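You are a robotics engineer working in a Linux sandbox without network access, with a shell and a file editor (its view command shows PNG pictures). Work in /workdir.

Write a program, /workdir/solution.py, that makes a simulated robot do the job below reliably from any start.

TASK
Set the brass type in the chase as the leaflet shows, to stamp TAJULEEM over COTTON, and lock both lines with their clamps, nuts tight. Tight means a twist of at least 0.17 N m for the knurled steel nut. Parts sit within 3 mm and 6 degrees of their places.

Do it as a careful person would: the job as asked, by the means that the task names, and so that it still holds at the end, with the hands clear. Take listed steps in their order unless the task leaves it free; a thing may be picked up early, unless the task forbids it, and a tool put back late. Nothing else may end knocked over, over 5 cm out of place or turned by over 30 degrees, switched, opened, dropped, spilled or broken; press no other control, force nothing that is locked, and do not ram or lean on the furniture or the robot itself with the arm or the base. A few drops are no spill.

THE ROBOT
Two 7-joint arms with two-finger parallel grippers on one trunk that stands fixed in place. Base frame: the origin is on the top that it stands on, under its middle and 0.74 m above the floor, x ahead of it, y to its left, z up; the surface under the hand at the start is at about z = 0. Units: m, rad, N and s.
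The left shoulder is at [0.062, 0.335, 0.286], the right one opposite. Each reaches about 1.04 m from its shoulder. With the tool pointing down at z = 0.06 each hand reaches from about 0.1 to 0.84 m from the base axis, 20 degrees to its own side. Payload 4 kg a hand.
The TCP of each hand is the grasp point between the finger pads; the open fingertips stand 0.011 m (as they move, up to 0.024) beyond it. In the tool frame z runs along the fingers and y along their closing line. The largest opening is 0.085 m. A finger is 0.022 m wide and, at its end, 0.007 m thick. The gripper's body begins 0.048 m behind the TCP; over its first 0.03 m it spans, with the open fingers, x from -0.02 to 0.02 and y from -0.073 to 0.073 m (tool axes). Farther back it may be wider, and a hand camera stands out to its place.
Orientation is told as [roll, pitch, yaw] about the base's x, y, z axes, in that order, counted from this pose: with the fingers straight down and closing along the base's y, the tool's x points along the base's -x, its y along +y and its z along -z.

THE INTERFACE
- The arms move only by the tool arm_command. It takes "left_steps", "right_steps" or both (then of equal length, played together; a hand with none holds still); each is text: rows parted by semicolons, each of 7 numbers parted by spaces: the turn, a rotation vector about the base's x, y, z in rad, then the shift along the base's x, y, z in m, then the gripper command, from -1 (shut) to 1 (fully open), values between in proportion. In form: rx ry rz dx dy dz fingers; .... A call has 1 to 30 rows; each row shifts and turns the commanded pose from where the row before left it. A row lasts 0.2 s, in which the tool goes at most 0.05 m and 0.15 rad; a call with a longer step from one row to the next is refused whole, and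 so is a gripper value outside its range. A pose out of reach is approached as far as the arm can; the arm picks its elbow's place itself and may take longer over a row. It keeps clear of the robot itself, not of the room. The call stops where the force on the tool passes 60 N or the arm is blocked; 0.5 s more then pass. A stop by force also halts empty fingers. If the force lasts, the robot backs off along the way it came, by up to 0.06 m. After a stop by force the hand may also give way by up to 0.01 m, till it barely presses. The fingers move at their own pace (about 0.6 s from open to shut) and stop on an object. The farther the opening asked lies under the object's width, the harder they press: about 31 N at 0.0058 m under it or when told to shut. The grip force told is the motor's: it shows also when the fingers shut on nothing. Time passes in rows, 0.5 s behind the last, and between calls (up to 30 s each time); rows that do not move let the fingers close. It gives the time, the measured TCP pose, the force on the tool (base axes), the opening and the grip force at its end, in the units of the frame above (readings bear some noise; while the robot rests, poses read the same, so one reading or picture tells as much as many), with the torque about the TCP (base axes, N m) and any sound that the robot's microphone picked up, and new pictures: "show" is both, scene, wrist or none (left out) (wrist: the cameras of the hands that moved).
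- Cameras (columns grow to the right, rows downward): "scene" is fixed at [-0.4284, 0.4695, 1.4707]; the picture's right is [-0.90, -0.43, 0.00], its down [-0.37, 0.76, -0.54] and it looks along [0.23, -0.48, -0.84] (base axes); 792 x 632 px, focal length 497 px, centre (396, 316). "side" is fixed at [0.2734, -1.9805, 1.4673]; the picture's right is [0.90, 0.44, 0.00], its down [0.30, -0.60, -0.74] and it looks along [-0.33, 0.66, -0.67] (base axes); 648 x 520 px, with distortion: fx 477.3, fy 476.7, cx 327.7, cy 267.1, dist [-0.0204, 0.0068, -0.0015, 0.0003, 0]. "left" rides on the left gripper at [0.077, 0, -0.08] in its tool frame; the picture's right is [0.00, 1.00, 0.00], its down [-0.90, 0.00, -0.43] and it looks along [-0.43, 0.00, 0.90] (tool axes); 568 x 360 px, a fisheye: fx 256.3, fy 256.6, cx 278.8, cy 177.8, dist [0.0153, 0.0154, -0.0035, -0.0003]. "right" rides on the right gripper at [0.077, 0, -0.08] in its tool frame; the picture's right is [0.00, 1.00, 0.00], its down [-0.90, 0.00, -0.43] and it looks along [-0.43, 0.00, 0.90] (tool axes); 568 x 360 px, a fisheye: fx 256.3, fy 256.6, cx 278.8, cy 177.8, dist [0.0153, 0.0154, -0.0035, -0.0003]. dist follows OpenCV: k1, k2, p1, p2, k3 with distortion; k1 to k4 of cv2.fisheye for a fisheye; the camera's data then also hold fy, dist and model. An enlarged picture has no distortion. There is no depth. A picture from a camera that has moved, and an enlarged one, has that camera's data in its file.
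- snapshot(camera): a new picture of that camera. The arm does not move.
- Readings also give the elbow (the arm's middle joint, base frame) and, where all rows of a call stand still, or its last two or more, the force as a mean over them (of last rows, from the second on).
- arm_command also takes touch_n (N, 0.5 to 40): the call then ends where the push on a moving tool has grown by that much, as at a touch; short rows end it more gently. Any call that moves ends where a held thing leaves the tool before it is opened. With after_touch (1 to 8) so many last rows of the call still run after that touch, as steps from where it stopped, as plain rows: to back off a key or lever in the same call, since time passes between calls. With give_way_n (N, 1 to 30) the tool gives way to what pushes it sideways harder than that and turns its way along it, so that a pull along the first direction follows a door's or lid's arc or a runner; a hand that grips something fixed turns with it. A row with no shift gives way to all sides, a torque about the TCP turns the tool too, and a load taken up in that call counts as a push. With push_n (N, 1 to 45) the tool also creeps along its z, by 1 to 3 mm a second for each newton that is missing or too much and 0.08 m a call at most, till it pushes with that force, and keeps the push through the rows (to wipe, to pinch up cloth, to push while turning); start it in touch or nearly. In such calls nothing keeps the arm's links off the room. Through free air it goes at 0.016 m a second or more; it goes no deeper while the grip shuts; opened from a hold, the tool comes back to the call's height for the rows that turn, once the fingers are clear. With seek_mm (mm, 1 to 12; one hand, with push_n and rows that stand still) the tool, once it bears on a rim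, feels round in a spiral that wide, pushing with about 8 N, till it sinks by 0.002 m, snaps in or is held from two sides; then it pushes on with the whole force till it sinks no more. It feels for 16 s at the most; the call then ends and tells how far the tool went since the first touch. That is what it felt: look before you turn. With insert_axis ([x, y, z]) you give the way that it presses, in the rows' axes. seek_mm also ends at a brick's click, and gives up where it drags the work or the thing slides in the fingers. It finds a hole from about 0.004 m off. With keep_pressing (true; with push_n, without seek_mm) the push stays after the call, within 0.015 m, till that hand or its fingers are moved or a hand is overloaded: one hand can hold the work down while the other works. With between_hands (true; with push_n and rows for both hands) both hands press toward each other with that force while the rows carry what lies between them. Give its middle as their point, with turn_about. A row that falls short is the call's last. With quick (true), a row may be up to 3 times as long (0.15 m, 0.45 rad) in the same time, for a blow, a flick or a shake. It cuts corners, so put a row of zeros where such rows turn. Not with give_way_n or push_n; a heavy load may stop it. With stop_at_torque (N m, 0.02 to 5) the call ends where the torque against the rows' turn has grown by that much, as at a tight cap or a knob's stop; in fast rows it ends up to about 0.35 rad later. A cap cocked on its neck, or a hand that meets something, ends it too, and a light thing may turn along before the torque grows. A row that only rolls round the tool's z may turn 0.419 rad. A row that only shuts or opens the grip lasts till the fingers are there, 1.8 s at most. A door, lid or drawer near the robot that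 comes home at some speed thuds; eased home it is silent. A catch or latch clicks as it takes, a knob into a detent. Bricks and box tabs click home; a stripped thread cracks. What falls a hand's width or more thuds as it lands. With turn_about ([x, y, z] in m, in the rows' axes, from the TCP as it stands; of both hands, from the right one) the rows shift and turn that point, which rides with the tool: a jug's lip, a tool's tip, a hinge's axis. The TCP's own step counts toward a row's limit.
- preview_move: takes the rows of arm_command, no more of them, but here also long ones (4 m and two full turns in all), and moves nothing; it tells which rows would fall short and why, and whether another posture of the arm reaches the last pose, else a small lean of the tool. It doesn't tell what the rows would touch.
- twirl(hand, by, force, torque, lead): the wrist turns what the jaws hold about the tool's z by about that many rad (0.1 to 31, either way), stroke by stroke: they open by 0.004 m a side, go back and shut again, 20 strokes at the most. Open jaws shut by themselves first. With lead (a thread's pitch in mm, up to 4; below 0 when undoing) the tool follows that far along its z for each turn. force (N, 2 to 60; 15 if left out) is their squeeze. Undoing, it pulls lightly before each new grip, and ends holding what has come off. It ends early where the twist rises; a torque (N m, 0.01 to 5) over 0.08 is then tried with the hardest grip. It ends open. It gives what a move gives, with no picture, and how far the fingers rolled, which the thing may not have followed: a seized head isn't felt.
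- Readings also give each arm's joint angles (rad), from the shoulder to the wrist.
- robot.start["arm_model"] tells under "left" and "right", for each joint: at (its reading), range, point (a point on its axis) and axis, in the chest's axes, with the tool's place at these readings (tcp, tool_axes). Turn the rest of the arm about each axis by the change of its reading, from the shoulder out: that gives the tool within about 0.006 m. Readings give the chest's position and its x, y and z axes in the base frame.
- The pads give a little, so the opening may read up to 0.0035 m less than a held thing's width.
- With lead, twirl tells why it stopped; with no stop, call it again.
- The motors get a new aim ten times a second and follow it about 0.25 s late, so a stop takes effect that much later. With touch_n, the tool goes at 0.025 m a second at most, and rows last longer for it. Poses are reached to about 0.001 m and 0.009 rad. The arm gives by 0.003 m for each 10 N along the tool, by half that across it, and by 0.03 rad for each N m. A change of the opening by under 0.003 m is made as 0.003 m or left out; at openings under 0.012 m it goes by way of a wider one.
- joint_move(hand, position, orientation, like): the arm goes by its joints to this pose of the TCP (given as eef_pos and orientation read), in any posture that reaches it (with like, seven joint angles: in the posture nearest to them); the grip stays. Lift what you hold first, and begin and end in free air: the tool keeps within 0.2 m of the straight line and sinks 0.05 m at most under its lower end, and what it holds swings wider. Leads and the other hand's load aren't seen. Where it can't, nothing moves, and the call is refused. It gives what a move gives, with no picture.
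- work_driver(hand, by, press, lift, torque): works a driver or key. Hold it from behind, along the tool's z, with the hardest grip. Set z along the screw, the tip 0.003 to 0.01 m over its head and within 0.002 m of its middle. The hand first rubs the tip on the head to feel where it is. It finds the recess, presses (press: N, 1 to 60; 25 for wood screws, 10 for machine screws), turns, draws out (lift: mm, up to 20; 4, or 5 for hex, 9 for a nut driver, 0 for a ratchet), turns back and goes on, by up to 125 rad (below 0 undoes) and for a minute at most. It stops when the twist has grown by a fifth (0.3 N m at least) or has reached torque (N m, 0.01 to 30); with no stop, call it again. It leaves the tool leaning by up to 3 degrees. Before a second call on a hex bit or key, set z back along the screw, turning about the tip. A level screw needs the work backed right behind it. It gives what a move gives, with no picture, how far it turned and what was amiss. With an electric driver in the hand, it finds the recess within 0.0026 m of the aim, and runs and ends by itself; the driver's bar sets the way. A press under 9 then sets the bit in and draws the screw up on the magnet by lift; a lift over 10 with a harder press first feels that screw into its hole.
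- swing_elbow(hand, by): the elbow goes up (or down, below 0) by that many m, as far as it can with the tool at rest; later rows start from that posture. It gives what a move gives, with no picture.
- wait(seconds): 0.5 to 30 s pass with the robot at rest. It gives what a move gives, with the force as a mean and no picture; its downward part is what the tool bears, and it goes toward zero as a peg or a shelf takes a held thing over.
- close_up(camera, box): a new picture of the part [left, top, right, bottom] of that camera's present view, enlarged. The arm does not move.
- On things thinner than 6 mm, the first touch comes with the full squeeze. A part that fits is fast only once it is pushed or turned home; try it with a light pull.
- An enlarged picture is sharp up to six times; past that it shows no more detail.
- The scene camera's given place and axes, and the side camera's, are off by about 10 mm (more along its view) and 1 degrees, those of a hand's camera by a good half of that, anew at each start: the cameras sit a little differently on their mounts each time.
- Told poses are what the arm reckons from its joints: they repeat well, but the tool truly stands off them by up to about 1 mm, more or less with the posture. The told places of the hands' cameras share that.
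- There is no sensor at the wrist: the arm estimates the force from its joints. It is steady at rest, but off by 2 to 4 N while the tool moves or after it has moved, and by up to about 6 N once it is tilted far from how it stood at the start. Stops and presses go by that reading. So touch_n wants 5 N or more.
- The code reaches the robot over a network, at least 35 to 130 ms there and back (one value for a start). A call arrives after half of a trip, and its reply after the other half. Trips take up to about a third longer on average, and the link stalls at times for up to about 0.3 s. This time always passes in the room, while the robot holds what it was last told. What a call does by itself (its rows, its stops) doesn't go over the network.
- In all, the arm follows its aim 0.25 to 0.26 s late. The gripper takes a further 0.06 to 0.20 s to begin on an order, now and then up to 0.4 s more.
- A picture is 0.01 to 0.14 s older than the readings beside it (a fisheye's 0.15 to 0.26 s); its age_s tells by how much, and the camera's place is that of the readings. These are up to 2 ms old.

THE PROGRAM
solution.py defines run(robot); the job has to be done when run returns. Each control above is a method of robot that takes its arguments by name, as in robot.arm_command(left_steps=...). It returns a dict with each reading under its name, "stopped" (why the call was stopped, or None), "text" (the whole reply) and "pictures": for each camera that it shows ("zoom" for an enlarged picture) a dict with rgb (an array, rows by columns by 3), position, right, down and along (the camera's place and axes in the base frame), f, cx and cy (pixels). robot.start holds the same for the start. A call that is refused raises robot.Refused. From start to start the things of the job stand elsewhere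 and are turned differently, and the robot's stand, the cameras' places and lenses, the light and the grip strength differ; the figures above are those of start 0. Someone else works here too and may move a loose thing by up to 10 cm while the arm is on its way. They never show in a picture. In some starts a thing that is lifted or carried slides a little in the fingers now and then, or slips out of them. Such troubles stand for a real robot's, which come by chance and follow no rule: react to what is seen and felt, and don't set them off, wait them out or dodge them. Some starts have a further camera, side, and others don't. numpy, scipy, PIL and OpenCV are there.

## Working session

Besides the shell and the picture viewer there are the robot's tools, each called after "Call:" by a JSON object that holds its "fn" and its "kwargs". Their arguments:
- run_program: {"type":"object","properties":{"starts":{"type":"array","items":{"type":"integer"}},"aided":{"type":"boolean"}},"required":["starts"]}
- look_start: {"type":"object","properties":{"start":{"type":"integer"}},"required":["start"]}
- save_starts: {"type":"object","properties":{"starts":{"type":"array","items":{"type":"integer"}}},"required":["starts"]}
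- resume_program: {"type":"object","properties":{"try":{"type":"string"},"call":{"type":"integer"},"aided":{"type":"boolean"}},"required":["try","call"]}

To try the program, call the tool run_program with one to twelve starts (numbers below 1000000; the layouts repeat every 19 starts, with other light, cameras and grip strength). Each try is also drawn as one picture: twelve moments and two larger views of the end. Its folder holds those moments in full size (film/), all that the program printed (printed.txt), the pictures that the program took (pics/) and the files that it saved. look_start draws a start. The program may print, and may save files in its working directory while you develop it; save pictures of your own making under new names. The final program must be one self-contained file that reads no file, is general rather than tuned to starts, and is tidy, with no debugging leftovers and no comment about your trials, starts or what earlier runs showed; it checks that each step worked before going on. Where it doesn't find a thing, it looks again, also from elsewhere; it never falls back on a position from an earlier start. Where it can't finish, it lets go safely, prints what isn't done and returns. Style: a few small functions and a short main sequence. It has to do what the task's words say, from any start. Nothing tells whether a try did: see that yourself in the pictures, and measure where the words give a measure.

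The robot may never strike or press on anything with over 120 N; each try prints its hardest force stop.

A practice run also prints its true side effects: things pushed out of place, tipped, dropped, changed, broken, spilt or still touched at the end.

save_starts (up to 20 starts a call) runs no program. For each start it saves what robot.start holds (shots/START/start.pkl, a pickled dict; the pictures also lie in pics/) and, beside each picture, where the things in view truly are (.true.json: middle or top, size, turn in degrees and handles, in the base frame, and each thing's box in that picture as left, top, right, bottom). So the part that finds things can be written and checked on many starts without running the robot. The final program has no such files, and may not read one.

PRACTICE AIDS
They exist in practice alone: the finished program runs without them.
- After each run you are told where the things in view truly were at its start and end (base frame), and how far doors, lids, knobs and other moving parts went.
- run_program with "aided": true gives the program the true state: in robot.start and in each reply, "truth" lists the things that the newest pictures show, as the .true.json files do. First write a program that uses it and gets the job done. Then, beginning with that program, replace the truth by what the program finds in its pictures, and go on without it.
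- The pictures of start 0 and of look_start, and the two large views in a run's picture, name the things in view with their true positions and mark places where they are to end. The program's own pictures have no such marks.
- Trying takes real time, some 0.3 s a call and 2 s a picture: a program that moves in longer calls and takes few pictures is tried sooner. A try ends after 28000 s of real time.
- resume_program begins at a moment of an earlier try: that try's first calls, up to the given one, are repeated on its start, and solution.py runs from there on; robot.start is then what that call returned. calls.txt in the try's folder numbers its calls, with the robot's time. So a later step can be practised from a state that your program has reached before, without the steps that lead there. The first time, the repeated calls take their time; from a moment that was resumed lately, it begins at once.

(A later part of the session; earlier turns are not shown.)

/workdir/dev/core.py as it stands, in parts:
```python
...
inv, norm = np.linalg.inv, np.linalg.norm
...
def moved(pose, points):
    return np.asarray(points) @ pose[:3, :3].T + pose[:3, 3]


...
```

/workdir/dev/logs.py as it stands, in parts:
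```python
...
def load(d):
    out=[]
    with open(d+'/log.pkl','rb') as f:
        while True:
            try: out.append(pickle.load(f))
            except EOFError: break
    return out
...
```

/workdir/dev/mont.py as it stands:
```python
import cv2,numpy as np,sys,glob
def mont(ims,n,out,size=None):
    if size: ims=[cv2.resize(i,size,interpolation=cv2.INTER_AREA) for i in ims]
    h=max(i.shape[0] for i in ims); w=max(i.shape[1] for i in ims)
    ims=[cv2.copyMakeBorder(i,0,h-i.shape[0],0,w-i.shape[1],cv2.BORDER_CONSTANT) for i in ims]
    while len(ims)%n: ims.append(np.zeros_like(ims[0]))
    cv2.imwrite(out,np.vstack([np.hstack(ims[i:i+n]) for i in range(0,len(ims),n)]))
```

```bash
cd /workdir; cat > dev/t42.py <<'EOF'
import sys,pickle; sys.path.insert(0,'/workdir/dev')
from logs import *
d='runs/'+sys.argv[1]; a,b=int(sys.argv[2]),int(sys.argv[3]); n=0; C=None
with open(d+'/log.pkl','rb') as f:
    pickle.load(f)
    while n<b:
        name,kw,r=pickle.load(f)
        if name=='note':
            if r[0]=='state': C=r[3]['room'][2]
            continue
        n+=1
        if n>=a and name=='arm_command' and isinstance(r,dict):
            h='left' if 'left_steps' in kw else 'right'; rows=np.array([x.split() for x in kw[h+'_steps'].split(';')],float)
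            print(n,h[0],len(rows),'cmd',(rows[:,3:6].sum(0)*1e3).round(1),rows[:,2].sum().round(2),rows[-1,6].round(2),'|',(moved(inv(C),r[h+'_eef_pos'])*1e3).round(1),round(r[h+'_orientation'][2],2),'w',round(r[h+'_grip_width']*1e3,1),np.round(r[h+'_contact_force']),round(r[h+'_wrist_torque'][2],2),r['stopped'] or '',[l[:90] for l in r['text'].split('\n') if 'reach' in l or 'sound' in l or 'left the' in l] or '')
        elif n>=a: print(n,name)
EOF
python3 dev/t42.py 045_start17 1040 1085 | cut -c1-250
```

```text
1040 r 2 cmd [0. 0. 0.] -0.07 -1.0 | [-74.5 -22.9  41.9] 2.71 w 23.9 [-1.  1.  9.] 0.12  
1041 r 2 cmd [0. 0. 0.] -0.07 -1.0 | [-74.5 -22.9  41.9] 2.63 w 23.9 [-1.  1.  9.] 0.17  
1042 r 2 cmd [0. 0. 0.] -0.07 -1.0 | [-74.4 -22.9  41.9] 2.56 w 23.9 [-1.  2.  9.] 0.14  
1043 r 2 cmd [0. 0. 0.] -0.07 -1.0 | [-74.3 -23.   41.9] 2.5 w 23.9 [-1. -1.  8.] 0.18  
1044 r 2 cmd [0. 0. 0.] -0.07 -1.0 | [-74.3 -23.   41.9] 2.43 w 23.9 [-1.  0.  9.] 0.17  
1045 r 2 cmd [0. 0. 0.] -0.07 -1.0 | [-74.1 -23.1  42.1] 2.35 w 23.9 [-1.  1.  8.] 0.21  
1046 r 2 cmd [0. 0. 0.] -0.07 -1.0 | [-74.  -23.1  42.1] 2.29 w 23.9 [-2.  0.  9.] 0.07  
1047 r 2 cmd [0. 0. 0.] -0.07 -1.0 | [-74.  -23.2  42.1] 2.21 w 23.9 [-2. -1. 10.] 0.02  
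1048 r 1 cmd [0. 0. 0.] 0.0 -0.2 | [-73.8 -23.2  41.9] 2.22 w 33.5 [-1.  2. -1.] -0.06  
1049 r 1 cmd [0.  0.  1.6] 0.0 -0.2 | [-74.6 -23.1  41.3] 2.21 w 34.1 [0. 0. 3.] 0.02  
1050 r 30 cmd [0. 0. 0.] 4.03 -0.2 | [-75.3 -25.8  41.2] -0.05 w 34.1 [-3.  1.  6.] -0.12  
1051 r 6 cmd [0. 0. 0.] 0.67 -0.2 | [-74.6 -25.8  41.3] 0.62 w 34.1 [-2. -0.  5.] -0.05  
1052 r 1 cmd [0. 0. 0.] 0.0 -1.0 | [-74.2 -24.4  42.1] 0.62 w 23.1 [-2. -1.  8.] -0.07  
1053 r 30 cmd [ 0.   0.  -1.5] -4.0 -1.0 | [-74.7 -23.4  42.1] 2.91 w 22.9 [-2. -1. 12.] 0.05  
1054 r 1 cmd [0. 0. 0.] 0.0 -1.0 | [-74.7 -23.4  42.1] 2.91 w 22.9 [-2. -1. 13.] 0.07  
1055 r 2 cmd [0. 0. 0.] -0.07 -1.0 | [-74.7 -23.4  42.1] 2.84 w 22.9 [-3. -1. 13.] 0.11  
1056 r 2 cmd [0. 0. 0.] -0.07 -1.0 | [-74.6 -23.4  42.1] 2.77 w 22.9 [-2.  0. 13.] 0.03  
1057 r 2 cmd [0. 0. 0.] -0.07 -1.0 | [-74.6 -23.4  42.1] 2.7 w 22.9 [-1. -0. 12.] 0.06  
1058 r 2 cmd [0. 0. 0.] -0.07 -1.0 | [-74.6 -23.4  42.1] 2.63 w 22.9 [-2. -0. 12.] -0.01  
1059 r 2 cmd [0. 0. 0.] -0.07 -1.0 | [-74.5 -23.4  42.1] 2.56 w 22.9 [-0. -0. 12.] 0.05  
1060 r 2 cmd [0. 0. 0.] -0.07 -1.0 | [-74.5 -23.5  42.1] 2.49 w 22.9 [-1. -1. 11.] 0.0  
1061 r 2 cmd [0. 0. 0.] -0.07 -1.0 | [-74.4 -23.5  42.1] 2.42 w 22.9 [-1. -1. 12.] 0.09  
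1062 r 2 cmd [0. 0. 0.] -0.07 -1.0 | [-74.4 -23.5  42.1] 2.35 w 22.9 [-2. -1. 12.] 0.07  
1063 r 2 cmd [0. 0. 0.] -0.07 -1.0 | [-74.4 -23.5  42.1] 2.28 w 22.9 [-2. -1. 13.] 0.06  
1064 r 2 cmd [0. 0. 0.] -0.07 -1.0 | [-74.4 -23.6  42.1] 2.21 w 22.9 [-2. -1. 12.] -0.06  
1065 r 1 cmd [0. 0. 0.] 0.0 -0.23 | [-74.2 -23.6  41.9] 2.21 w 32.8 [-1.  1. -2.] -0.09  
1066 r 1 cmd [0.  0.  1.6] 0.0 -0.23 | [-74.9 -23.1  41.4] 2.2 w 33.3 [-0. -0.  4.] -0.06  
1067 r 30 cmd [0. 0. 0.] 4.03 -0.23 | [-76.7 -27.   41.2] -0.06 w 33.3 [-4.  2.  8.] -0.21  
1068 r 6 cmd [0. 0. 0.] 0.67 -0.23 | [-74.5 -25.7  40.8] 0.61 w 33.5 [-3. -1.  6.] -0.06  
1069 r 1 cmd [0. 0. 0.] 0.0 -1.0 | [-74.5 -24.5  42.2] 0.61 w 23.9 [-2. -3. 10.] -0.1  
1070 r 30 cmd [ 0.   0.  -1.5] -4.0 -1.0 | [-74.8 -22.8  42. ] 2.9 w 23.7 [-1. -2. 12.] -0.04  
1071 r 1 cmd [0. 0. 0.] 0.0 -1.0 | [-74.8 -22.8  42. ] 2.9 w 23.7 [-1. -2. 12.] -0.08  
1072 r 2 cmd [0. 0. 0.] -0.07 -1.0 | [-74.7 -22.8  42. ] 2.83 w 23.7 [-0. -3. 12.] 0.0  
1073 r 2 cmd [0. 0. 0.] -0.07 -1.0 | [-74.6 -22.8  42. ] 2.77 w 23.7 [-0. -2. 12.] -0.06  
1074 r 2 cmd [0. 0. 0.] -0.07 -1.0 | [-74.6 -22.9  42. ] 2.69 w 23.7 [-0. -1. 12.] -0.02  
1075 r 2 cmd [0. 0. 0.] -0.07 -1.0 | [-74.5 -22.9  42. ] 2.62 w 23.7 [ 1. -2. 13.] -0.1  
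1076 r 2 cmd [0. 0. 0.] -0.07 -1.0 | [-74.4 -22.9  42. ] 2.56 w 23.7 [-1. -1. 13.] 0.0  
1077 r 2 cmd [0. 0. 0.] -0.07 -1.0 | [-74.4 -23.   42. ] 2.48 w 23.7 [-1. -2. 12.] -0.01  
1078 r 2 cmd [0. 0. 0.] -0.07 -1.0 | [-74.3 -23.   42. ] 2.41 w 23.7 [-2. -4. 13.] -0.09  
1079 r 2 cmd [0. 0. 0.] -0.07 -1.0 | [-74.3 -23.   42. ] 2.34 w 23.7 [-1. -2. 13.] -0.08  
1080 r 2 cmd [0. 0. 0.] -0.07 -1.0 | [-74.3 -23.   41.8] 2.27 w 23.7 [-2. -4. 13.] -0.04  
1081 r 2 cmd [0. 0. 0.] -0.07 -1.0 | [-74.3 -23.   41.8] 2.2 w 23.7 [-1. -4. 13.] -0.09  
1082 r 1 cmd [0. 0. 0.] 0.0 -0.21 | [-74.2 -23.1  41.6] 2.2 w 33.5 [ 0.  2. -2.] -0.17  
1083 r 1 cmd [0.  0.  1.6] 0.0 -0.21 | [-74.7 -22.6  41.2] 2.2 w 34.1 [1. 0. 8.] -0.08  
1084 r 30 cmd [0. 0. 0.] 4.03 -0.21 | [-77.5 -27.7  41.2] -0.06 w 34.1 [-6.  1. 10.] -0.08  
1085 r 6 cmd [0. 0. 0.] 0.67 -0.21 | [-75.1 -25.7  40.3] 0.62 w 34.1 [-2. -1.  8.] -0.07  
```

```bash
cd /workdir; python3 dev/t42.py 045_start17 925 1125 | grep -v -- "-0.07 -1.0" | cut -c1-200 | sed 's/\[0\. 0\. 0\.\]/0/' | awk '$1<1040 || $1>1081'
```

```text
925 r 4 cmd [ 62.2 -35.1 -16.1] 0.0 1.0 | [ 93.9 -99.7  80.9] 2.62 w 85.3 [ 1.  2. -1.] 0.04  
926 close_up
927 snapshot
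928 r 3 cmd [  3.9  -2.6 -20.7] 0.0 -0.26 | [ 96.2 -96.4  61. ] 2.62 w 31.7 [-1.  2.  1.] 0.0  
929 close_up
930 r 1 cmd [ -0.2   0.  -13. ] 0.0 -0.26 | [ 96.4 -96.7  48. ] 2.62 w 31.7 [ 0.  2. -0.] 0.0  
931 r 3 cmd [  0.   0. -22.] 0.0 -0.26 | [ 96.4 -96.7  26. ] 2.62 w 31.7 [ 0.  1. -0.] -0.13  
932 r 1 cmd 0 0.0 -1.0 | [ 96.3 -96.6  26.2] 2.62 w 23.7 [ 0.  1. -0.] -0.13  
933 r 2 cmd [-0.3  0.1 20.3] -0.0 -1.0 | [ 96.1 -96.8  47.3] 2.62 w 23.7 [-0.  2. -3.] 0.03  
934 r 8 cmd [ 70.8 170.3  20.7] 0.0 -1.0 | [-74.6 -26.6  67.1] 2.62 w 23.7 [ 0.  1. -2.] -0.08  
935 close_up
936 close_up
937 r 2 cmd [ 2.1  0.6 -7.6] -0.0 -1.0 | [-75.2 -24.   59.6] 2.62 w 23.7 [-1.  1. -1.] -0.08  
938 r 2 cmd [ 0.   0.  -1.2] 0.0 -1.0 | [-75.1 -24.2  58. ] 2.62 w 23.7 [-1.  1. -1.] -0.02  
939 r 2 cmd [ 0.   0.  -1.2] 0.0 -1.0 | [-74.9 -24.4  57.1] 2.62 w 23.7 [-1.  1. -0.] 0.09  
940 r 2 cmd [ 0.   0.  -1.2] 0.0 -1.0 | [-75.1 -24.4  55.8] 2.62 w 23.7 [-0.  1. -1.] 0.03  
941 r 2 cmd [ 0.   0.  -1.2] 0.0 -1.0 | [-74.9 -24.4  54.6] 2.62 w 23.7 [-0.  1. -1.] 0.04  
942 r 2 cmd [ 0.   0.  -1.2] 0.0 -1.0 | [-74.9 -24.3  53.6] 2.62 w 23.7 [-0.  2. -1.] 0.07  
943 r 2 cmd [ 0.   0.  -1.2] 0.0 -1.0 | [-75.  -24.3  52.3] 2.62 w 23.7 [-0.  2. -1.] 0.06  
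944 r 2 cmd [ 0.   0.  -1.2] 0.0 -1.0 | [-75.  -24.5  51. ] 2.62 w 23.7 [ 0.  2. -2.] 0.04  
945 r 2 cmd [ 0.   0.  -1.2] 0.0 -1.0 | [-75.  -24.4  51. ] 2.62 w 23.7 [-2. -1.  2.] 0.05  
946 r 1 cmd 0 0.0 -0.21 | [-75.  -23.8  49.8] 2.62 w 33.3 [ 0.  2. -2.] 0.02  
947 r 1 cmd [-0.5 -0.5 -3.3] 0.0 -0.21 | [-74.3 -24.5  46.6] 2.62 w 33.3 [ 1.  2. -1.] 0.01  
948 r 30 cmd 0 4.0 -0.21 | [-74.2 -24.5  46.7] 0.34 w 33.3 [ 1.  2. -1.] -0.13  
949 r 4 cmd 0 0.4 -0.21 | [-74.  -24.   46.6] 0.74 w 33.3 [ 0.  2. -2.] -0.2  
950 r 1 cmd 0 0.0 -1.0 | [-74.5 -24.4  46.7] 0.73 w 23.7 [ 0.  3. -2.] -0.18  
951 r 30 cmd [ 0.   0.  -1.5] -4.0 -1.0 | [-74.9 -24.   45.6] 3.02 w 23.1 [-2.  3.  4.] -0.17  
952 r 1 cmd 0 0.0 -1.0 | [-74.9 -24.   45.6] 3.01 w 23.1 [-2.  3.  4.] -0.18  
963 r 1 cmd 0 0.0 -0.22 | [-74.3 -24.   45.4] 2.31 w 33.3 [-0.  3. -2.] -0.04  
964 r 1 cmd [0.  0.  1.6] 0.0 -0.22 | [-74.5 -23.9  45.6] 2.31 w 33.3 [-0.  3. -2.] -0.05  
965 r 30 cmd 0 3.94 -0.22 | [-74.7 -24.4  44.8] -0.02 w 33.3 [ 1.  2. -0.] 0.05  
966 r 6 cmd 0 0.66 -0.22 | [-74.5 -24.5  44.9] 0.63 w 33.3 [ 0.  2. -2.] 0.01  
967 r 1 cmd 0 0.0 -1.0 | [-74.6 -24.6  45. ] 0.63 w 23.9 [ 0.  3. -2.] 0.02  
968 r 30 cmd [ 0.   0.  -1.5] -4.0 -1.0 | [-74.9 -23.7  44.3] 2.91 w 23.9 [0. 2. 2.] 0.0  
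969 r 1 cmd 0 0.0 -1.0 | [-74.9 -23.7  44.3] 2.91 w 23.9 [-0.  2.  2.] -0.01  
980 r 1 cmd 0 0.0 -0.2 | [-74.4 -23.9  44.2] 2.21 w 33.5 [ 0.  1. -1.] 0.17  
981 r 1 cmd [0.  0.  1.6] 0.0 -0.2 | [-74.5 -23.9  44.2] 2.22 w 33.5 [ 0.  1. -2.] 0.09  
982 r 30 cmd 0 4.03 -0.2 | [-74.7 -24.8  44.3] -0.04 w 33.5 [-1.  2. -1.] 0.1  
983 r 6 cmd 0 0.67 -0.2 | [-74.6 -24.2  43.6] 0.64 w 33.5 [-0.  2. -0.] -0.02  
984 r 1 cmd 0 0.0 -1.0 | [-74.8 -24.2  43.5] 0.64 w 23.1 [-0.  3. -0.] 0.01  
985 r 30 cmd [ 0.   0.  -1.5] -4.0 -1.0 | [-74.9 -24.2  42.7] 2.91 w 23.1 [-1.  0.  2.] 0.11  
986 r 1 cmd 0 0.0 -1.0 | [-74.9 -24.2  42.7] 2.91 w 23.1 [-1.  0.  2.] 0.08  
997 r 1 cmd 0 0.0 -0.23 | [-74.8 -24.2  42.5] 2.21 w 32.8 [-1.  1. -1.] 0.01  
998 r 1 cmd [0.  0.  1.6] 0.0 -0.23 | [-74.8 -24.   42.6] 2.21 w 32.8 [-0.  2. -0.] 0.03  
999 r 30 cmd 0 4.03 -0.23 | [-74.5 -24.6  42.5] -0.04 w 32.8 [-0.  2. -2.] 0.04  
1000 r 6 cmd 0 0.67 -0.23 | [-74.4 -24.4  42.5] 0.63 w 32.8 [ 0.  2. -2.] 0.2  
1001 r 1 cmd 0 0.0 -1.0 | [-74.5 -24.5  42.5] 0.63 w 23.9 [ 0.  2. -2.] 0.2  
1002 r 30 cmd [ 0.   0.  -1.5] -4.0 -1.0 | [-74.7 -23.6  41.9] 2.92 w 23.9 [0. 4. 2.] 0.13  
1003 r 1 cmd 0 0.0 -1.0 | [-74.7 -23.7  41.9] 2.92 w 23.9 [0. 4. 2.] 0.07  
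1014 r 1 cmd 0 0.0 -0.2 | [-74.3 -23.7  42.2] 2.22 w 34.3 [ 0.  2. -2.] 0.1  
1015 r 1 cmd [0.  0.  1.6] 0.0 -0.2 | [-74.7 -24.2  41.2] 2.21 w 34.3 [ 0.  2. -2.] 0.23  
1016 r 30 cmd 0 4.03 -0.2 | [-74.6 -24.6  41.3] -0.04 w 34.3 [ 1.  1. -0.] -0.01  
1017 r 6 cmd 0 0.67 -0.2 | [-74.4 -24.3  41.2] 0.62 w 34.3 [-0.  3. -1.] 0.0  
1018 r 1 cmd 0 0.0 -1.0 | [-74.7 -24.3  42.1] 0.62 w 23.1 [1. 3. 2.] 0.11  
1019 r 30 cmd [ 0.   0.  -1.5] -4.0 -1.0 | [-74.9 -24.   41.8] 2.91 w 23.1 [-2.  1.  6.] 0.12  
1020 r 1 cmd 0 0.0 -1.0 | [-74.8 -24.   41.8] 2.91 w 23.1 [-2.  2.  5.] 0.1  
1031 r 1 cmd 0 0.0 -0.23 | [-74.6 -24.1  41.7] 2.21 w 32.8 [-0.  2. -2.] -0.06  
1032 r 1 cmd [0.  0.  1.6] 0.0 -0.23 | [-75.1 -23.7  41.3] 2.21 w 32.8 [-0.  2.  0.] -0.03  
1033 r 30 cmd 0 4.03 -0.23 | [-74.5 -25.1  41.3] -0.05 w 33.3 [-2.  1.  5.] -0.13  
1034 r 6 cmd 0 0.67 -0.23 | [-73.7 -25.5  41.1] 0.63 w 32.8 [-2.  0.  5.] -0.03  
1035 r 1 cmd 0 0.0 -1.0 | [-74.1 -24.9  42. ] 0.62 w 23.9 [-2.  0.  5.] -0.11  
1036 r 30 cmd [ 0.   0.  -1.5] -4.0 -1.0 | [-74.8 -22.8  41.9] 2.92 w 23.9 [-1.  1.  8.] 0.03  
1037 r 1 cmd 0 0.0 -1.0 | [-74.8 -22.8  41.9] 2.92 w 23.9 [-1.  0.  9.] 0.03  
1082 r 1 cmd 0 0.0 -0.21 | [-74.2 -23.1  41.6] 2.2 w 33.5 [ 0.  2. -2.] -0.17  
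1083 r 1 cmd [0.  0.  1.6] 0.0 -0.21 | [-74.7 -22.6  41.2] 2.2 w 34.1 [1. 0. 8.] -0.08  
1084 r 30 cmd 0 4.03 -0.21 | [-77.5 -27.7  41.2] -0.06 w 34.1 [-6.  1. 10.] -0.08  
1085 r 6 cmd 0 0.67 -0.21 | [-75.1 -25.7  40.3] 0.62 w 34.1 [-2. -1.  8.] -0.07  
1086 r 1 cmd 0 0.0 -1.0 | [-74.6 -24.4  42.1] 0.62 w 23.7 [-3. -3. 10.] 0.01  
1087 r 30 cmd [ 0.   0.  -1.5] -4.0 -1.0 | [-73.9 -18.1  42.1] 2.91 w 23.7 [ 5. -3. 15.] 0.5  
1088 r 1 cmd 0 0.0 -1.0 | [-73.9 -18.1  42.1] 2.91 w 23.7 [ 5. -2. 14.] 0.45  
1099 r 1 cmd 0 0.0 -0.2 | [-67.9 -17.7  42.3] 2.21 w 33.5 [ 1.  2. -2.] -0.12  
1100 r 1 cmd [-7.1  6.6  4.2] 0.0 -0.2 | [-80.  -29.6  40. ] 2.2 w 33.5 [ 3. -3.  5.] -0.02  
1101 r 10 cmd 0 1.2 -0.2 | [-78.4 -35.9  40.5] -2.89 w 34.3 [-7. -5. 10.] -0.19  
1102 r 1 cmd 0 0.0 -1.0 | [-73.1 -34.   42. ] -2.89 w 23.9 [ -8. -15.  15.] -0.05  
1103 r 3 cmd [ 0. -0. -1.] -0.2 -1.0 | [-75.4 -36.2  42. ] -3.08 w 23.1 [ -9. -14.  15.] 0.29  
1111 r 3 cmd [ 0.2  0.1 35.3] 0.0 -1.0 | [-86.5 -38.9  77.6] 2.71 w 0.0 [ 0.  1. -1.] 0.1  
1112 r 22 cmd [ -48.3 -687.7   27.5] 2.0 1.0 | [601.3 -87.2 105. ] -1.57 w 84.8 [ 1.  2. -0.] 0.04  
1113 close_up
1114 snapshot
1115 r 11 cmd [-12.3  53.8   2.5] -1.03 1.0 | [547.3 -98.9 106.7] -2.6 w 84.8 [-1. -1. -1.] -0.09  
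1116 close_up
1117 r 13 cmd [-100.6  417.3   -2.4] -1.03 1.0 | [ 130.  -200.7  104.8] 2.62 w 84.8 [-0.  1. -1.] -0.05  
1118 close_up
1119 snapshot
1120 r 11 cmd [  69.3 -205.8  174.4] -1.03 1.0 | [ 335.4 -131.   279.1] 1.59 w 84.8 [-2.  0. -3.] -0.04  
1121 close_up
1122 r 7 cmd [199.1  20.5  20.9] -0.0 1.0 | [315.4  68.3 299.8] 1.57 w 84.8 [ 0.  0. -2.] 0.0  
1123 close_up
1124 r 8 cmd [-38.5 249.8   0. ] 0.52 1.0 | [ 65.2  29.1 299.9] 2.09 w 84.8 [-0. -0. -2.] -0.05  
1125 close_up
```

```bash
cd /workdir && wc -l src/*.py && cat src/z_main.py
```

```text
   74 src/a_base.py
  161 src/b_shapes.py
  176 src/c_arm.py
   81 src/d_view.py
   63 src/e_fit.py
  159 src/e_parts.py
  111 src/e_qfallen.py
  160 src/f_room.py
  210 src/g_search.py
  418 src/h_handle.py
  139 src/z_main.py
 1752 total


# ---------------------------------------------------------------- the job

LINES = {CHANNEL: [*'TAJULEEM'], -CHANNEL: ['spacer', *'COTTON', 'spacer']}
ATTEMPTS = 15
PLAY = 0.15    # mm left between neighbours


def layout():
    """The parts at their poses in the chase, in the leaflet's order."""
    places = []
    for y, names in LINES.items():
        widths = np.array([SHAPES[name].size[0] / MM + PLAY for name in names])
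        places += [(name, x, y, FLOOR) for name, x in zip(names, STOP - widths.cumsum() + widths / 2)]
    places += [('clamp', STUD - HOLE, y, FLOOR) for y in LINES] + [('nut', STUD, y, FLOOR + TAIL) for y in LINES]
    return [Part(SHAPES[name].faces[0], frame(np.multiply(place, MM))) for name, *place in places]


SLOTS = layout()


def empty_hand(room):
    """After a mishap: puts back what is still in the fingers, and draws the hand up."""
    if room.load:
        part, plan = room.load
        try:
            check_hold(part, plan)
            put_down(room, part, plan._replace(goal=part.pose))
        except Trouble:
            let_go(room, plan.arm)
    for arm in room.arms:
        if arm.pose[2, 3] < SWEEP:
            withdraw(arm)


def stand_clear(room):
    with contextlib.suppress(Trouble, room.robot.Refused):
        empty_hand(room)
        for arm in room.arms:
            if room.chase is not None and not arm.parked:
                room.park(arm)


def shift(room, part, turn_over=False):
    """Carries a part to a bare spot on the bench."""
    plan = shifting_plan(room, part, turn_over)
    print('shift', turn_over, plan and plan.goal[:3, 3].round(3))  # DEV
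    if plan is None:
        if part.fallen or room.doubt:
            drag(room, part)
        raise Trouble(f'there is no way to take hold of the {part.name}')
    take(room, part, plan)
    put_down(room, part, plan)


def clear_chase(room, shape):
    """Carries a part that lies loose on the chase to the bench."""
    for failures in range(8):
        part, room.doubt = find_fallen(room, shape, room.chase[:3, 3], 0.11, 0.06), 0.15 * failures
        if part is None:
            return
        try:
            shift(room, part)
        except Trouble as trouble:
            print('Trying again:', trouble)
            empty_hand(room)


def undo_knocked(room):
    """Takes each unlocked line apart again, as far as the first part that is out of place."""
    for y in LINES:
        line = [slot for slot in room.filled if slot.middle[1] * y > 0]
        wrong = misplaced(room, line) if line and line[-1].name != 'nut' else []
        while set(wrong) & set(line):
            print('unlocking', line[-1].name)  # DEV
            room.filled.remove(line[-1])
            clear_chase(room, line.pop().shape)


def recover(room, shape, places):
    """After a mishap: empties the hand, clears the chase, and looks at the bench round the hand and some places."""
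    places = [arm.pose[:3, 3] * [1, 1, 0] for arm in room.arms if not arm.parked] + places
    empty_hand(room)
    clear_chase(room, shape)
    undo_knocked(room)
    survey(room, places)


def advance(room, slot, tries, afresh):
    """Brings a part to its slot; or first to a bare spot, if the hand can't do it in one go or is to begin afresh."""
    part, room.doubt = find(room, slot.name), 0.1 * tries
    plan = part.name == slot.name and not part.fallen and not afresh and seating_plan(room, part, slot)
    try:
        if not plan:
            return shift(room, part, turn_over=part.name == 'block' and tries % 2)
        take(room, part, plan)
        {'clamp': seat_clamp, 'nut': seat_nut}.get(slot.name, seat_type)(room, part, plan)
        if not sits_right(room, plan.arm, slot):
            raise (Stuck if slot.name == 'nut' else Trouble)(f'the {slot.name} does not sit right')
        room.filled.append(slot)
    except Trouble as trouble:
        print('Trying again:', trouble)
        recover(room, SHAPES.get(part.name, slot.shape), [part.middle])
        raise


def fill_chase(room):
    tries, failures = collections.Counter(), 0
    while room.empty_slots():
        slot = room.empty_slots()[0]
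        if tries[slot] == ATTEMPTS:
            raise Stuck(f'the {slot.name} could not be set')
        try:
            advance(room, slot, tries[slot], afresh=failures % 4 == 3)
            failures = 0
        except Trouble:
            failures += 1
        tries[slot] += 1


def get_ready(room):
    find_chase(room)
    for arm in room.arms:
        arm.usable = calibrate(room, arm) or calibrate(room, arm)
    if room.chase is None:
        raise Stuck('the chase could not be measured')


def run(robot):
    room = Room(robot)
    try:
        get_ready(room)
        fill_chase(room)
        wrong = misplaced(room, SLOTS)
        print('Out of place: ' + ', '.join(slot.name for slot in wrong) if wrong else 'Both lines are locked.')
    except (Stuck, Trouble, robot.Refused) as reason:
        print(f'Stopped, as {reason}. Not done:', ', '.join(slot.name for slot in room.empty_slots()))
    stand_clear(room)
```

```bash
cd /workdir && cat src/h_handle.py
```

```text
# ---------------------------------------------------------------- choosing a hold

PITCH, TIGHT, PROBE = 1 * MM, 0.17, 0.7    # the thread, the least twist in N m, the turn that tests it
SLACK = 4 * MM    # between each open finger and the part
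Plan = collections.namedtuple('Plan', 'cost arm grip width goal')


def finger_points(width, slack):
    """Points on the outside of the fingers, in the tool's frame."""
    ys = width / 2 + slack + np.array([0, 4, 8]) * MM
    return grid(np.linspace(-0.011, 0.011, 7), [*ys, *-ys], tip_reach(width) - np.array([0, 4, 8, 13, 19, 26]) * MM)


def hand_points(width):
    """Points on the open fingers, and a little way outside the rest of the hand."""
    links = grid([-0.022, 0.022], np.array([-1, -0.5, 0.5, 1]) * (width / 2 + 0.04), [-0.008, -0.03])
    body = [(x, y, z) for x, y in circle(0, 0, 0.05) for z in -np.arange(0.085, 0.25, 0.018)]
    return np.r_[finger_points(width, SLACK) * [1.1, 1, 1], links, HAND_POINTS[4:24] * [1.12, 1.12, 1] + [0, 0, 0.006], body]


def closing_lines(part):
    """How the fingers may close: along one of the part's axes, or level on the edges of a tilted part.

    Gives each line, a direction across it, and how far above the part's middle the pads are of use.
    """
    up = part.pose[2, :3]
    lines = [(np.eye(3)[k], np.eye(3)[k - 1], 1) for k in range(2 if part.name == 'clamp' else 3)]
    if np.abs(up).max() < 0.97:
        lines += [(line / norm(line), up, 2 * MM) for line in np.cross(up, np.eye(3)) if norm(line) > 0.4]
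    return lines


def holds(part):
    """For each way that the hand may point: poses of the tool in the part's frame, and how poorly each holds."""
    shape = part.shape
    cloud = shape.cloud - shape.middle
    for (line, across, top), sign, angle in itertools.product(closing_lines(part), (1, -1), np.arange(0, 360, 10)):
        y = sign * line
        z = Rotation.from_rotvec(np.radians(angle) * y).apply(across)
        if part.pose[2, :3] @ z > -0.48:
            continue
        turn, width = np.c_[np.cross(y, z), y, z], 2 * np.abs((shape.corners - shape.middle) @ y).max()
        face = (cloud[(np.abs(cloud @ y) < 0.76 * MM) & (cloud @ z > -top)] @ turn)[:, ::2]
        face = np.unique(face.round(5), axis=0)
        offsets = grid(np.arange(-24, 25, 1.0) * MM, face[:, 1].min() + np.arange(3, 17) * MM)
        apart = face - offsets[:, None]
        touching = (np.abs(apart[..., 0]) < 0.011) & (apart[..., 1] < 0)
        area = 2.25 * touching.sum(1) + 1e-3
        poor = 60 / area + 20 * np.abs(touching @ face[:, 0] * 2.25 / area) + 12 * np.abs(offsets[:, 0])
        poses = np.tile(frame(), (len(offsets), 1, 1))
        poses[:, :3, :3] = turn
        poses[:, :3, 3] = shape.middle + (offsets - [0, tip_reach(width)]) @ turn[:, ::2].T
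        firm = area > 55
        if shape.name == 'nut' and abs(y[2]) < 0.7:    # the pads meet a round rim only in its middle
            firm &= (np.abs(offsets[:, 0]) < 6 * MM) & (offsets[:, 1] > (2 - 3.5 * abs(z[2])) * MM)
        order = np.flatnonzero(firm)[np.argsort(poor[firm])]
        for spin in np.radians(np.arange(0, 90 if shape.name == 'nut' and part.pose[2, 2] > 0.97 else 1, 10)):
            yield frame(turn=spin * EZ) @ poses[order], poor[order], width


def best_plan(room, part, goals, suits, extra=None):
    """The easiest way to take a part to one of the goals, which differ only in place and bearing."""
    plans = []
    for grips, poor, width in holds(part):
        fit = suits(goals[0] @ grips, width)
        if fit.any():
            fit[fit] = room.free(all_moved(part.pose @ grips[fit], hand_points(width)), part.views).all(1)
        if fit.any():
            shut = all_moved(part.pose @ grips[fit], finger_points(width, 0))
            fit[fit] = (outside(room.solids(room.chase), shut, 0.8 * MM) & (shut[..., 2] > 0)).all(1)
        if fit.any():
            grip = grips[fit.argmax()]
            for arm in room.arms:
                costs = poor[fit.argmax()] + room.effort(arm, (part.pose @ grip)[None]) + room.effort(arm, goals @ grip)
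                costs += room.doubt * room.chance.random(len(goals)) + (0 if extra is None else extra(goals @ grip, width))
                plans.append(Plan(costs.min() + room.doubt * room.chance.random(), arm, grip, width, goals[costs.argmin()]))
    for plan in sorted([plan for plan in plans if plan.cost < 8], key=lambda plan: plan.cost):
        hold = part.pose @ plan.grip
        trips = (plan.arm.rest, backed(hold, 0.035)), (hold, frame(0.03 * EZ) @ plan.goal @ plan.grip)
        if all(room.route(plan.arm, *trip) is not None for trip in trips):
            return plan
    return None


def seating_plan(room, part, slot):
    """A plan that takes a part straight to its slot, with the hand upright and clear of the type before it."""
    def suits(tools, width):
        local = inv(room.chase @ slot.pose) @ tools
        upright = local[:, 2, 2] < -0.999
        if part.name == 'nut':
            return upright & (norm(local[:, :2, 3], axis=1) < 0.1 * MM)
        tips = all_moved(local, finger_points(width, 0))
        return (upright & (np.abs(local[:, 1, 1]) > 0.999) & (tips[..., 0].max(1) < part.shape.high[0] - 2.2 * MM)
                & (tips[..., 2].min(1) > (RAILS + 1.9) * MM - slot.pose[2, 3]))

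    goals = room.chase @ slot.pose @ part.shape.alike
    plans = [best_plan(room, part, group, suits) for group in ([goals] if part.name == 'nut' else goals[:, None])]
    return min(filter(None, plans), key=lambda plan: plan.cost, default=None)


def resting_poses(part, turn_over):
    """How a part may be put down on the bench, in order of choice: upright, as it lies, or on a side.

    It may be left leaning the way it lay, but so little that it settles on the side that is meant.
    """
    up, shape = part.pose[2, :3], part.shape
    lying = np.eye(3)[np.abs(up).argmax()] * np.sign(up[np.abs(up).argmax()])
    upright = max((pose[:3, 2] for pose in shape.alike), key=up.__matmul__)
    choices = [EX, EY, lying] if turn_over or up @ upright < -0.7 else [upright, lying]
    for axis in (axis for axis in choices if np.abs(axis) @ shape.size < 0.03):
        lean = up - (up @ axis) * axis
        if norm(lean) > 0.2:
            safe = 0.5 / np.max(np.abs(lean) / shape.size) / (np.abs(axis) @ shape.size)
            axis = axis + lean * min(safe, 0.5 / norm(lean), 1 / max(up @ axis, 0.01))
        pose = frame()
        pose[:3, :3] = Rotation.align_vectors([EZ], [axis])[0].as_matrix()
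        yield frame([*-moved(pose, shape.middle)[:2], -moved(pose, shape.corners)[:, 2].min()]) @ pose


def next_effort(room, sites, rest):
    """What it will cost to stand a part up from each site or, if it stands, to take it to the chase."""
    lean = rest[:3, 2] * [1, 1, 0]
    lies = norm(lean) > 0.7
    fingers, closing = -EZ - lies * lean, rest[:3, int(abs(rest[2, 1]) < 0.7)]
    turn = Rotation.align_vectors([fingers, closing], [EZ, EY], [100, 1])[0].as_rotvec()
    hands, over_chase = sites @ backed(frame(0.015 * EZ, turn), 0.015), room.chase @ frame(0.04 * EZ)[None] @ DOWN
    costs = [room.effort(arm, hands @ flip) + (0 if lies else room.effort(arm, over_chase @ flip))
             for arm in room.arms for flip in (frame(), frame(turn=np.pi * EZ))]
    return np.minimum(np.min(costs, axis=0), 3) + 2 * norm((sites - room.chase)[:, :3, 3], axis=1)


def shifting_plan(room, part, turn_over):
    """A plan that takes a part to a bare spot near the chase."""
    part.views += filter(None, [room.look(part.middle, HIGH, 0.12, along(-EZ))])
    view = room.look(tiles(room, [0], [-0.1])[0], HIGH, 0.2, along(-EZ))
    if view is None:
        return None
    views = [view, view.arm.view()]
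    spots = moved(room.middle, grid(np.arange(-6, 7) * 0.04, [-0.2, -0.17, -0.14, -0.11, -0.09, 0.09], [0]))
    disc = np.array([(*point, 2 * MM) for scale in (0.2, 0.45, 0.7, 1) for point in circle(0, 0, scale, 16)])
    spots = spots[room.free(spots[:, None] + disc * [*[0.022 + part.shape.size[0] / 2] * 2, 1], views).all(1)]
    sites = np.array([frame(spot, yaw * EZ) for spot in spots for yaw in np.arange(12) * np.pi / 6])

    def suits(tools, width):
        return all_moved(tools, hand_points(width))[..., 2].min(1) > BENCH_TOP + 1.5 * MM

    def extra(awkward, tools, width):
        return awkward + 9 * ~room.free(all_moved(tools, hand_points(width)), views).all(1)

    plans = (best_plan(room, part, sites @ rest, suits, functools.partial(extra, next_effort(room, sites, rest)))
             for rest in resting_poses(part, turn_over) if len(sites))
    return next(filter(None, plans), None)


# ---------------------------------------------------------------- handling

def reach(room, arm, pose):
    if not room.travel(arm, pose):
        raise Trouble(f'the {arm.name} hand did not get there')


def backed(pose, distance):
    return pose @ frame(-distance * EZ)


def withdraw(arm):
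    """Draws the fingers straight back, and a leaning hand then upward."""
    back = backed(arm.pose, 0.035)
    arm.follow([back, frame(0.05 * norm(back[:2, 2]) * EZ) @ back], pace=0.03)


def check_hold(part, plan):
    least = part.shape.size.min() if part.fallen else plan.width
    if not least - 4 * MM < plan.arm.opening < plan.width + 3 * MM:
        raise Trouble(f'the {part.name} is not in the fingers')


def take(room, part, plan):
    """Picks a part up, after a last look from right above it."""
    arm = plan.arm
    arm.grip = plan.width + 2 * SLACK
    reach(room, arm, backed(part.pose @ plan.grip, 0.035))
    view = arm.view(part.middle, 0.02 + part.shape.size[0] / 2)
    seen = fitted(part, [view], SLIGHT, room.solids(room.chase), on_bench=not part.fallen)
    print('take', arm.name, round(plan.cost, 2), 'seen', round(seen.score, 2), ((seen.middle - part.middle) / MM).round(1))  # DEV
    if seen.score < (0.2 if part.fallen else 0.3):
        raise Trouble(f'the {part.name} is no longer where it was')
    goal = frame((seen.middle - part.middle) * [1, 1, 0]) @ part.pose @ plan.grip
    arm.follow([backed(goal, 0.022)], rest=0)
    arm.follow([goal], rest=2, touch_n=9)
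    if not near(arm.pose, goal, 2 * MM, 0.03):
        arm.misses.append(goal)
        raise Trouble(f'the fingers did not get down round the {part.name}')
    room.load, room.sightings = (part, plan), [other for other in room.sightings if norm(other.middle - part.middle) > 0.012]
    arm.set_grip(0)
    print('gripped', round(arm.opening / MM, 1), round(plan.width / MM, 1), (inv(goal) @ arm.pose)[:3, 3].round(4))  # DEV
    check_hold(part, plan)
    if not arm.follow([frame(0.02 * EZ) @ arm.pose], pace=0.02, rest=0, touch_n=20):
        let_go(room, arm)
        raise Trouble(f'the {part.name} is caught')


def in_hand(part, plan):
    """Where the part sits in the fingers, as a picture shows it."""
    arm = plan.arm
    expected = part.at(arm.pose @ inv(plan.grip))
    check_hold(part, plan)
    view = arm.view(expected.middle, 0.02 + part.shape.size[0] / 2)
    tries = [expected, match(part.face, view, expected.pose @ part.face.pose, 8 * MM)]
    return max((fitted(guess, [view], GRIPPED, on_bench=False) for guess in tries), key=lambda part: part.score)


def loosen_grip(arm):
    arm.set_grip(min(max(arm.opening, 0.012) + 2 * SLACK + 2 * MM, WIDEST))


def let_go(room, arm):
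    loosen_grip(arm)
    room.load = None
    withdraw(arm)


def put_down(room, part, plan):
    """Stands the part in the hand on the bench."""
    arm, tool = plan.arm, plan.goal @ plan.grip
    reach(room, arm, frame(0.03 * EZ) @ tool)
    check_hold(part, plan)
    arm.follow([frame(2 * MM * EZ) @ tool], touch_n=7)
    arm.feel(-EZ, 8 * MM)
    let_go(room, arm)
    room.sightings.append(Part(part.face, plan.goal, 1.0))


def way_out(room, part):
    """Where to draw a part that can't be gripped: along the chase, or on the bench away from what is next to it."""
    x, y, _ = moved(inv(room.chase), part.middle)
    if abs(x) < CHASE.high[0] and abs(y) < CHASE.high[1]:
        return room.chase[:3, 0] * (-1 if x > -0.045 else 1)
    place, ring = part.middle * [1, 1, 0], np.c_[circle(0, 0, 0.022, 24), np.zeros(24)]
    way = room.free(place + ring + 3 * MM * EZ, part.views) @ ring + 0.05 * (room.chase[:3, 3] * [1, 1, 0] - place)
    return way / norm(way)


def drag(room, part):
    """Draws a part a little way along under the lowest edge of the shut fingertips."""
    way, cloud = way_out(room, part), moved(part.pose, part.shape.cloud)
    top = cloud[norm((cloud - part.middle)[:, :2], axis=1) < 13 * MM, 2].max() + 1 * MM
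    poses = TURNS.copy()
    tips = all_moved(poses, grid([-0.011, 0.011], [-0.007, 0.007], [tip_reach(0)]))
    lowest = tips[..., 2:] < tips[..., 2:].min(1, keepdims=True) + 1 * MM
    poses[:, :3, 3] = [*part.middle[:2], top] + 3 * MM * way - (tips * lowest).sum(1) / lowest.sum(1)
    costs = np.array([room.effort(arm, poses, HAND_POINTS[4:]) for arm in room.arms])
    costs += 0.3 * np.abs(poses[:, :3, 0] @ way) + room.doubt * room.chance.random(costs.shape)
    which, best = np.unravel_index(costs.argmin(), costs.shape)
    if costs[which, best] > 8:
        raise Trouble(f'the {part.name} is out of reach')
    arm, pose = room.arms[which], poses[best]
    print('drag', arm.name, costs.min().round(2), way.round(2), pose[:3, 2].round(2), pose[:3, 0].round(2))  # DEV
    arm.grip = 1 * MM
    reach(room, arm, frame(0.04 * way * norm(pose[:2, 2]) + 0.03 * EZ) @ pose)
    arm.follow([frame(0.012 * EZ) @ pose, frame(2 * MM * EZ) @ pose], touch_n=8)
    if arm.feel(-EZ, 10 * MM):
        arm.follow([frame(15 * MM * way) @ arm.aim], pace=0.004, touch_n=15)
    withdraw(arm)


class Target:
    """The pose of the tool that brings the part, as it is held, into its slot; found while hovering near it."""

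    def __init__(self, room, part, plan, back=0):
        arm = plan.arm
        reach(room, arm, frame((0.042 - plan.goal[2, 3]) * EZ - back * MM * room.chase[:3, 0]) @ plan.goal @ plan.grip)
        held = in_hand(part, plan)
        self.chase, fit = chase_below(room, arm, held)
        slid = inv(arm.pose @ inv(plan.grip)) @ held.pose
        print('aim', round(held.score, 2), (slid[:3, 3] / MM).round(1), np.degrees(turn_of(slid)).round(1), 'chase', round(fit, 2), ((inv(room.chase) @ self.chase)[:3, 3] / MM).round(1), np.degrees(turn_of(inv(room.chase) @ self.chase)).round(2))  # DEV
        if held.score < 0.45 or fit < 0.3:
            raise Trouble(f'the {part.name} could not be made out over the chase')
        self.goal = self.chase @ inv(room.chase) @ plan.goal
        if near(slid, frame(), 1, 0.03):
            self.tool = frame(moved(self.goal, part.shape.middle) - held.middle) @ arm.pose
        else:
            self.tool = self.goal @ inv(held.pose) @ arm.pose
        if not outside(room.solids(self.chase), moved(self.tool, finger_points(plan.width, 0)), 0.3 * MM).all():
            raise Trouble(f'the {part.name} has slid too far in the fingers')

    def at(self, *offset):
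        """The tool's pose, shifted by some mm along the chase's axes."""
        return frame(self.chase[:3, :3] @ offset * MM) @ self.tool

    def height(self, arm):
        return (arm.pose - self.tool)[2, 3] / MM

    def report(self, arm, what):  # DEV
        print(' ', what, ((inv(self.chase) @ arm.pose - inv(self.chase) @ self.tool)[:3, 3] / MM).round(1), arm.force.round(1))  # DEV


def chase_below(room, arm, cover):
    return chase_seen(arm.view(moved(arm.pose, [0.05, 0, 0.05]), 0.1), room.chase, room.covers(room.chase) + [cover])


def lower(arm, target, x, name):
    """Lowers what the hand holds until it bears on the floor of the channel."""
    arm.follow([target.at(x, 0, 2)], touch_n=8)
    felt = arm.feel(-EZ, 8 * MM)
    target.report(arm, 'floor')  # DEV
    if not felt or target.height(arm) > 4:
        arm.follow([target.at(x, 0, 34)])
        raise Trouble(f'the {name} did not go in')


def seat_type(room, part, plan):
    """Lowers a piece into its channel and slides it up to the piece before it."""
    arm, target, forward = plan.arm, Target(room, part, plan, back=5), room.chase[:3, 0]
    arm.follow([target.at(-5, 0, 28)])
    lower(arm, target, -5, part.name)
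    height = target.height(arm) + 1.4
    arm.follow([target.at(-5, 0, height)], rest=0)
    arm.follow([target.at(-0.5, 0, height)], pace=0.003)
    arm.feel(forward, 5 * MM)
    target.report(arm, 'slid')  # DEV
    arm.follow([frame(-1 * MM * forward - 1.8 * MM * EZ) @ arm.aim])
    let_go(room, arm)


def onto_stud(room, part, plan):
    """Lowers a clamp or a nut until the stud is in its hole."""
    arm, top = plan.arm, STUD_TOP - (plan.goal - room.chase)[2, 3] / MM
    for x, y in [(0, 0), (0, 0), *circle(0, 0, 1.5, 4)]:
        target = Target(room, part, plan)
        arm.follow([target.at(x, y, top + 4)])
        arm.feel(-EZ, 9.6 * MM)
        target.report(arm, 'stud')  # DEV
        if target.height(arm) < top - 1.2 and (part.name == 'nut' or in_hand(part, plan).pose[2, 2] > 0.998):
            return target
    raise Trouble(f'the {part.name} did not go onto its stud')


def seat_clamp(room, part, plan):
    lower(plan.arm, onto_stud(room, part, plan), 0, part.name)
    let_go(room, plan.arm)


def roll_range(room, arm):
    """How far back and ahead the hand can roll where it is."""
    turns = np.arange(-70, 71) / 10
    gaps = room.clearance(np.array([arm.pose @ frame(turn=turn * EZ) for turn in [0, *turns]]))
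    barred = turns[(gaps[1:] < min(0.012, gaps[0] - 0.002)) | (np.abs(turns + arm.roll) > 2.85)]
    return barred[barred < 0].max() + 0.1, barred[barred > 0].min() - 0.1


def roll(arm, angle, depth=0.0, **options):
    return arm.follow([arm.aim @ frame(s * depth * EZ, s * angle * EZ) for s in np.arange(1, 9) / 8], **options)


def is_tight(arm, slack):
    """Turns on in small steps. A nut is tight when it takes the twist and the pads ride over its knurl."""
    readings = []
    for _ in range(10):
        roll(arm, PROBE / 10)
        readings.append((arm.twist - slack, arm.opening))
    twists, openings = np.transpose(readings)
    print('  twists', round(slack, 2), twists.round(2), (openings * 1e4 - 200).round())  # DEV
    return twists.max() > 1.2 * TIGHT and np.abs(np.diff(openings)).sum() > 1.2 * MM


def seat_nut(room, part, plan):
    """Puts a nut on its stud and screws it down, stroke by stroke, until two holds in a row find it tight."""
    arm = plan.arm
    place = moved(onto_stud(room, part, plan).goal, [0, 0, 5 * MM + tip_reach(plan.width)])
    room.load, turned, proofs = None, 0.0, 0
    while proofs < 2 and turned < 14 * 2 * np.pi:
        loosen_grip(arm)
        arm.follow([frame(place - arm.aim[:3, 3]) @ arm.aim], rest=0)
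        roll(arm, max(roll_range(room, arm)[0], -1.2 if proofs else -5))
        slack, stroke = arm.twist, 0.2 if proofs else np.clip(roll_range(room, arm)[1] - PROBE, 0, 4)
        arm.set_grip(0)
        check_hold(part, plan)
        roll(arm, stroke, 1 * MM + PITCH * stroke / (2 * np.pi))
        proofs = proofs + 1 if is_tight(arm, slack) else 0
        turned += stroke + PROBE
    let_go(room, arm)
    if proofs < 2:
        raise Stuck('a nut does not get tight')


# ---------------------------------------------------------------- checking

def shows_in(slot, room, chase, view):
    """Whether a picture shows the part in its slot."""
    expected = slot.at(chase @ slot.pose)
    others = [part for part in room.solids(chase) if not near(part.pose, expected.pose, 1 * MM, 0.1)]
    seen = fitted(expected, [view], LOOSE / 2, others, on_bench=False)
    off = inv(expected.pose) @ seen.pose  # DEV
    print('sits', slot.name, round(seen.score, 2), (off[:3, 3] / MM).round(1), np.degrees(turn_of(off)).round(1))  # DEV
    return seen.score > (0.5 if slot.name == 'clamp' else 0.65) and near(seen.pose, expected.pose, 2 * MM, 0.07)


def misplaced(room, slots):
    """The slots in which the part does not show from any of several sides."""
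    for sight in ([0, 0.2, -1], [0.3, -0.2, -1], [-0.3, 0, -1]):
        unseen, slots = list(slots), []
        while unseen:
            middle = unseen[0].middle
            view = look_by_chase(room, moved(room.chase, middle + 0.01 * EZ), LOOK, 0.07, sight)
            close = [slot for slot in unseen if norm(slot.middle - middle) < 0.06]
            unseen = [slot for slot in unseen if slot not in close]
            slots += [slot for slot in close if not (view and shows_in(slot, room, room.chase, view))]
    return slots


def sits_right(room, arm, slot):
    """Whether the part shows in its slot, from where the hand is or else from farther off."""
    part = slot.at(room.chase @ slot.pose)
    chase, view = chase_below(room, arm, part)[0], arm.view(part.middle, 0.02 + part.shape.size[0] / 2)
    return shows_in(slot, room, chase, view) or not misplaced(room, [slot])
```

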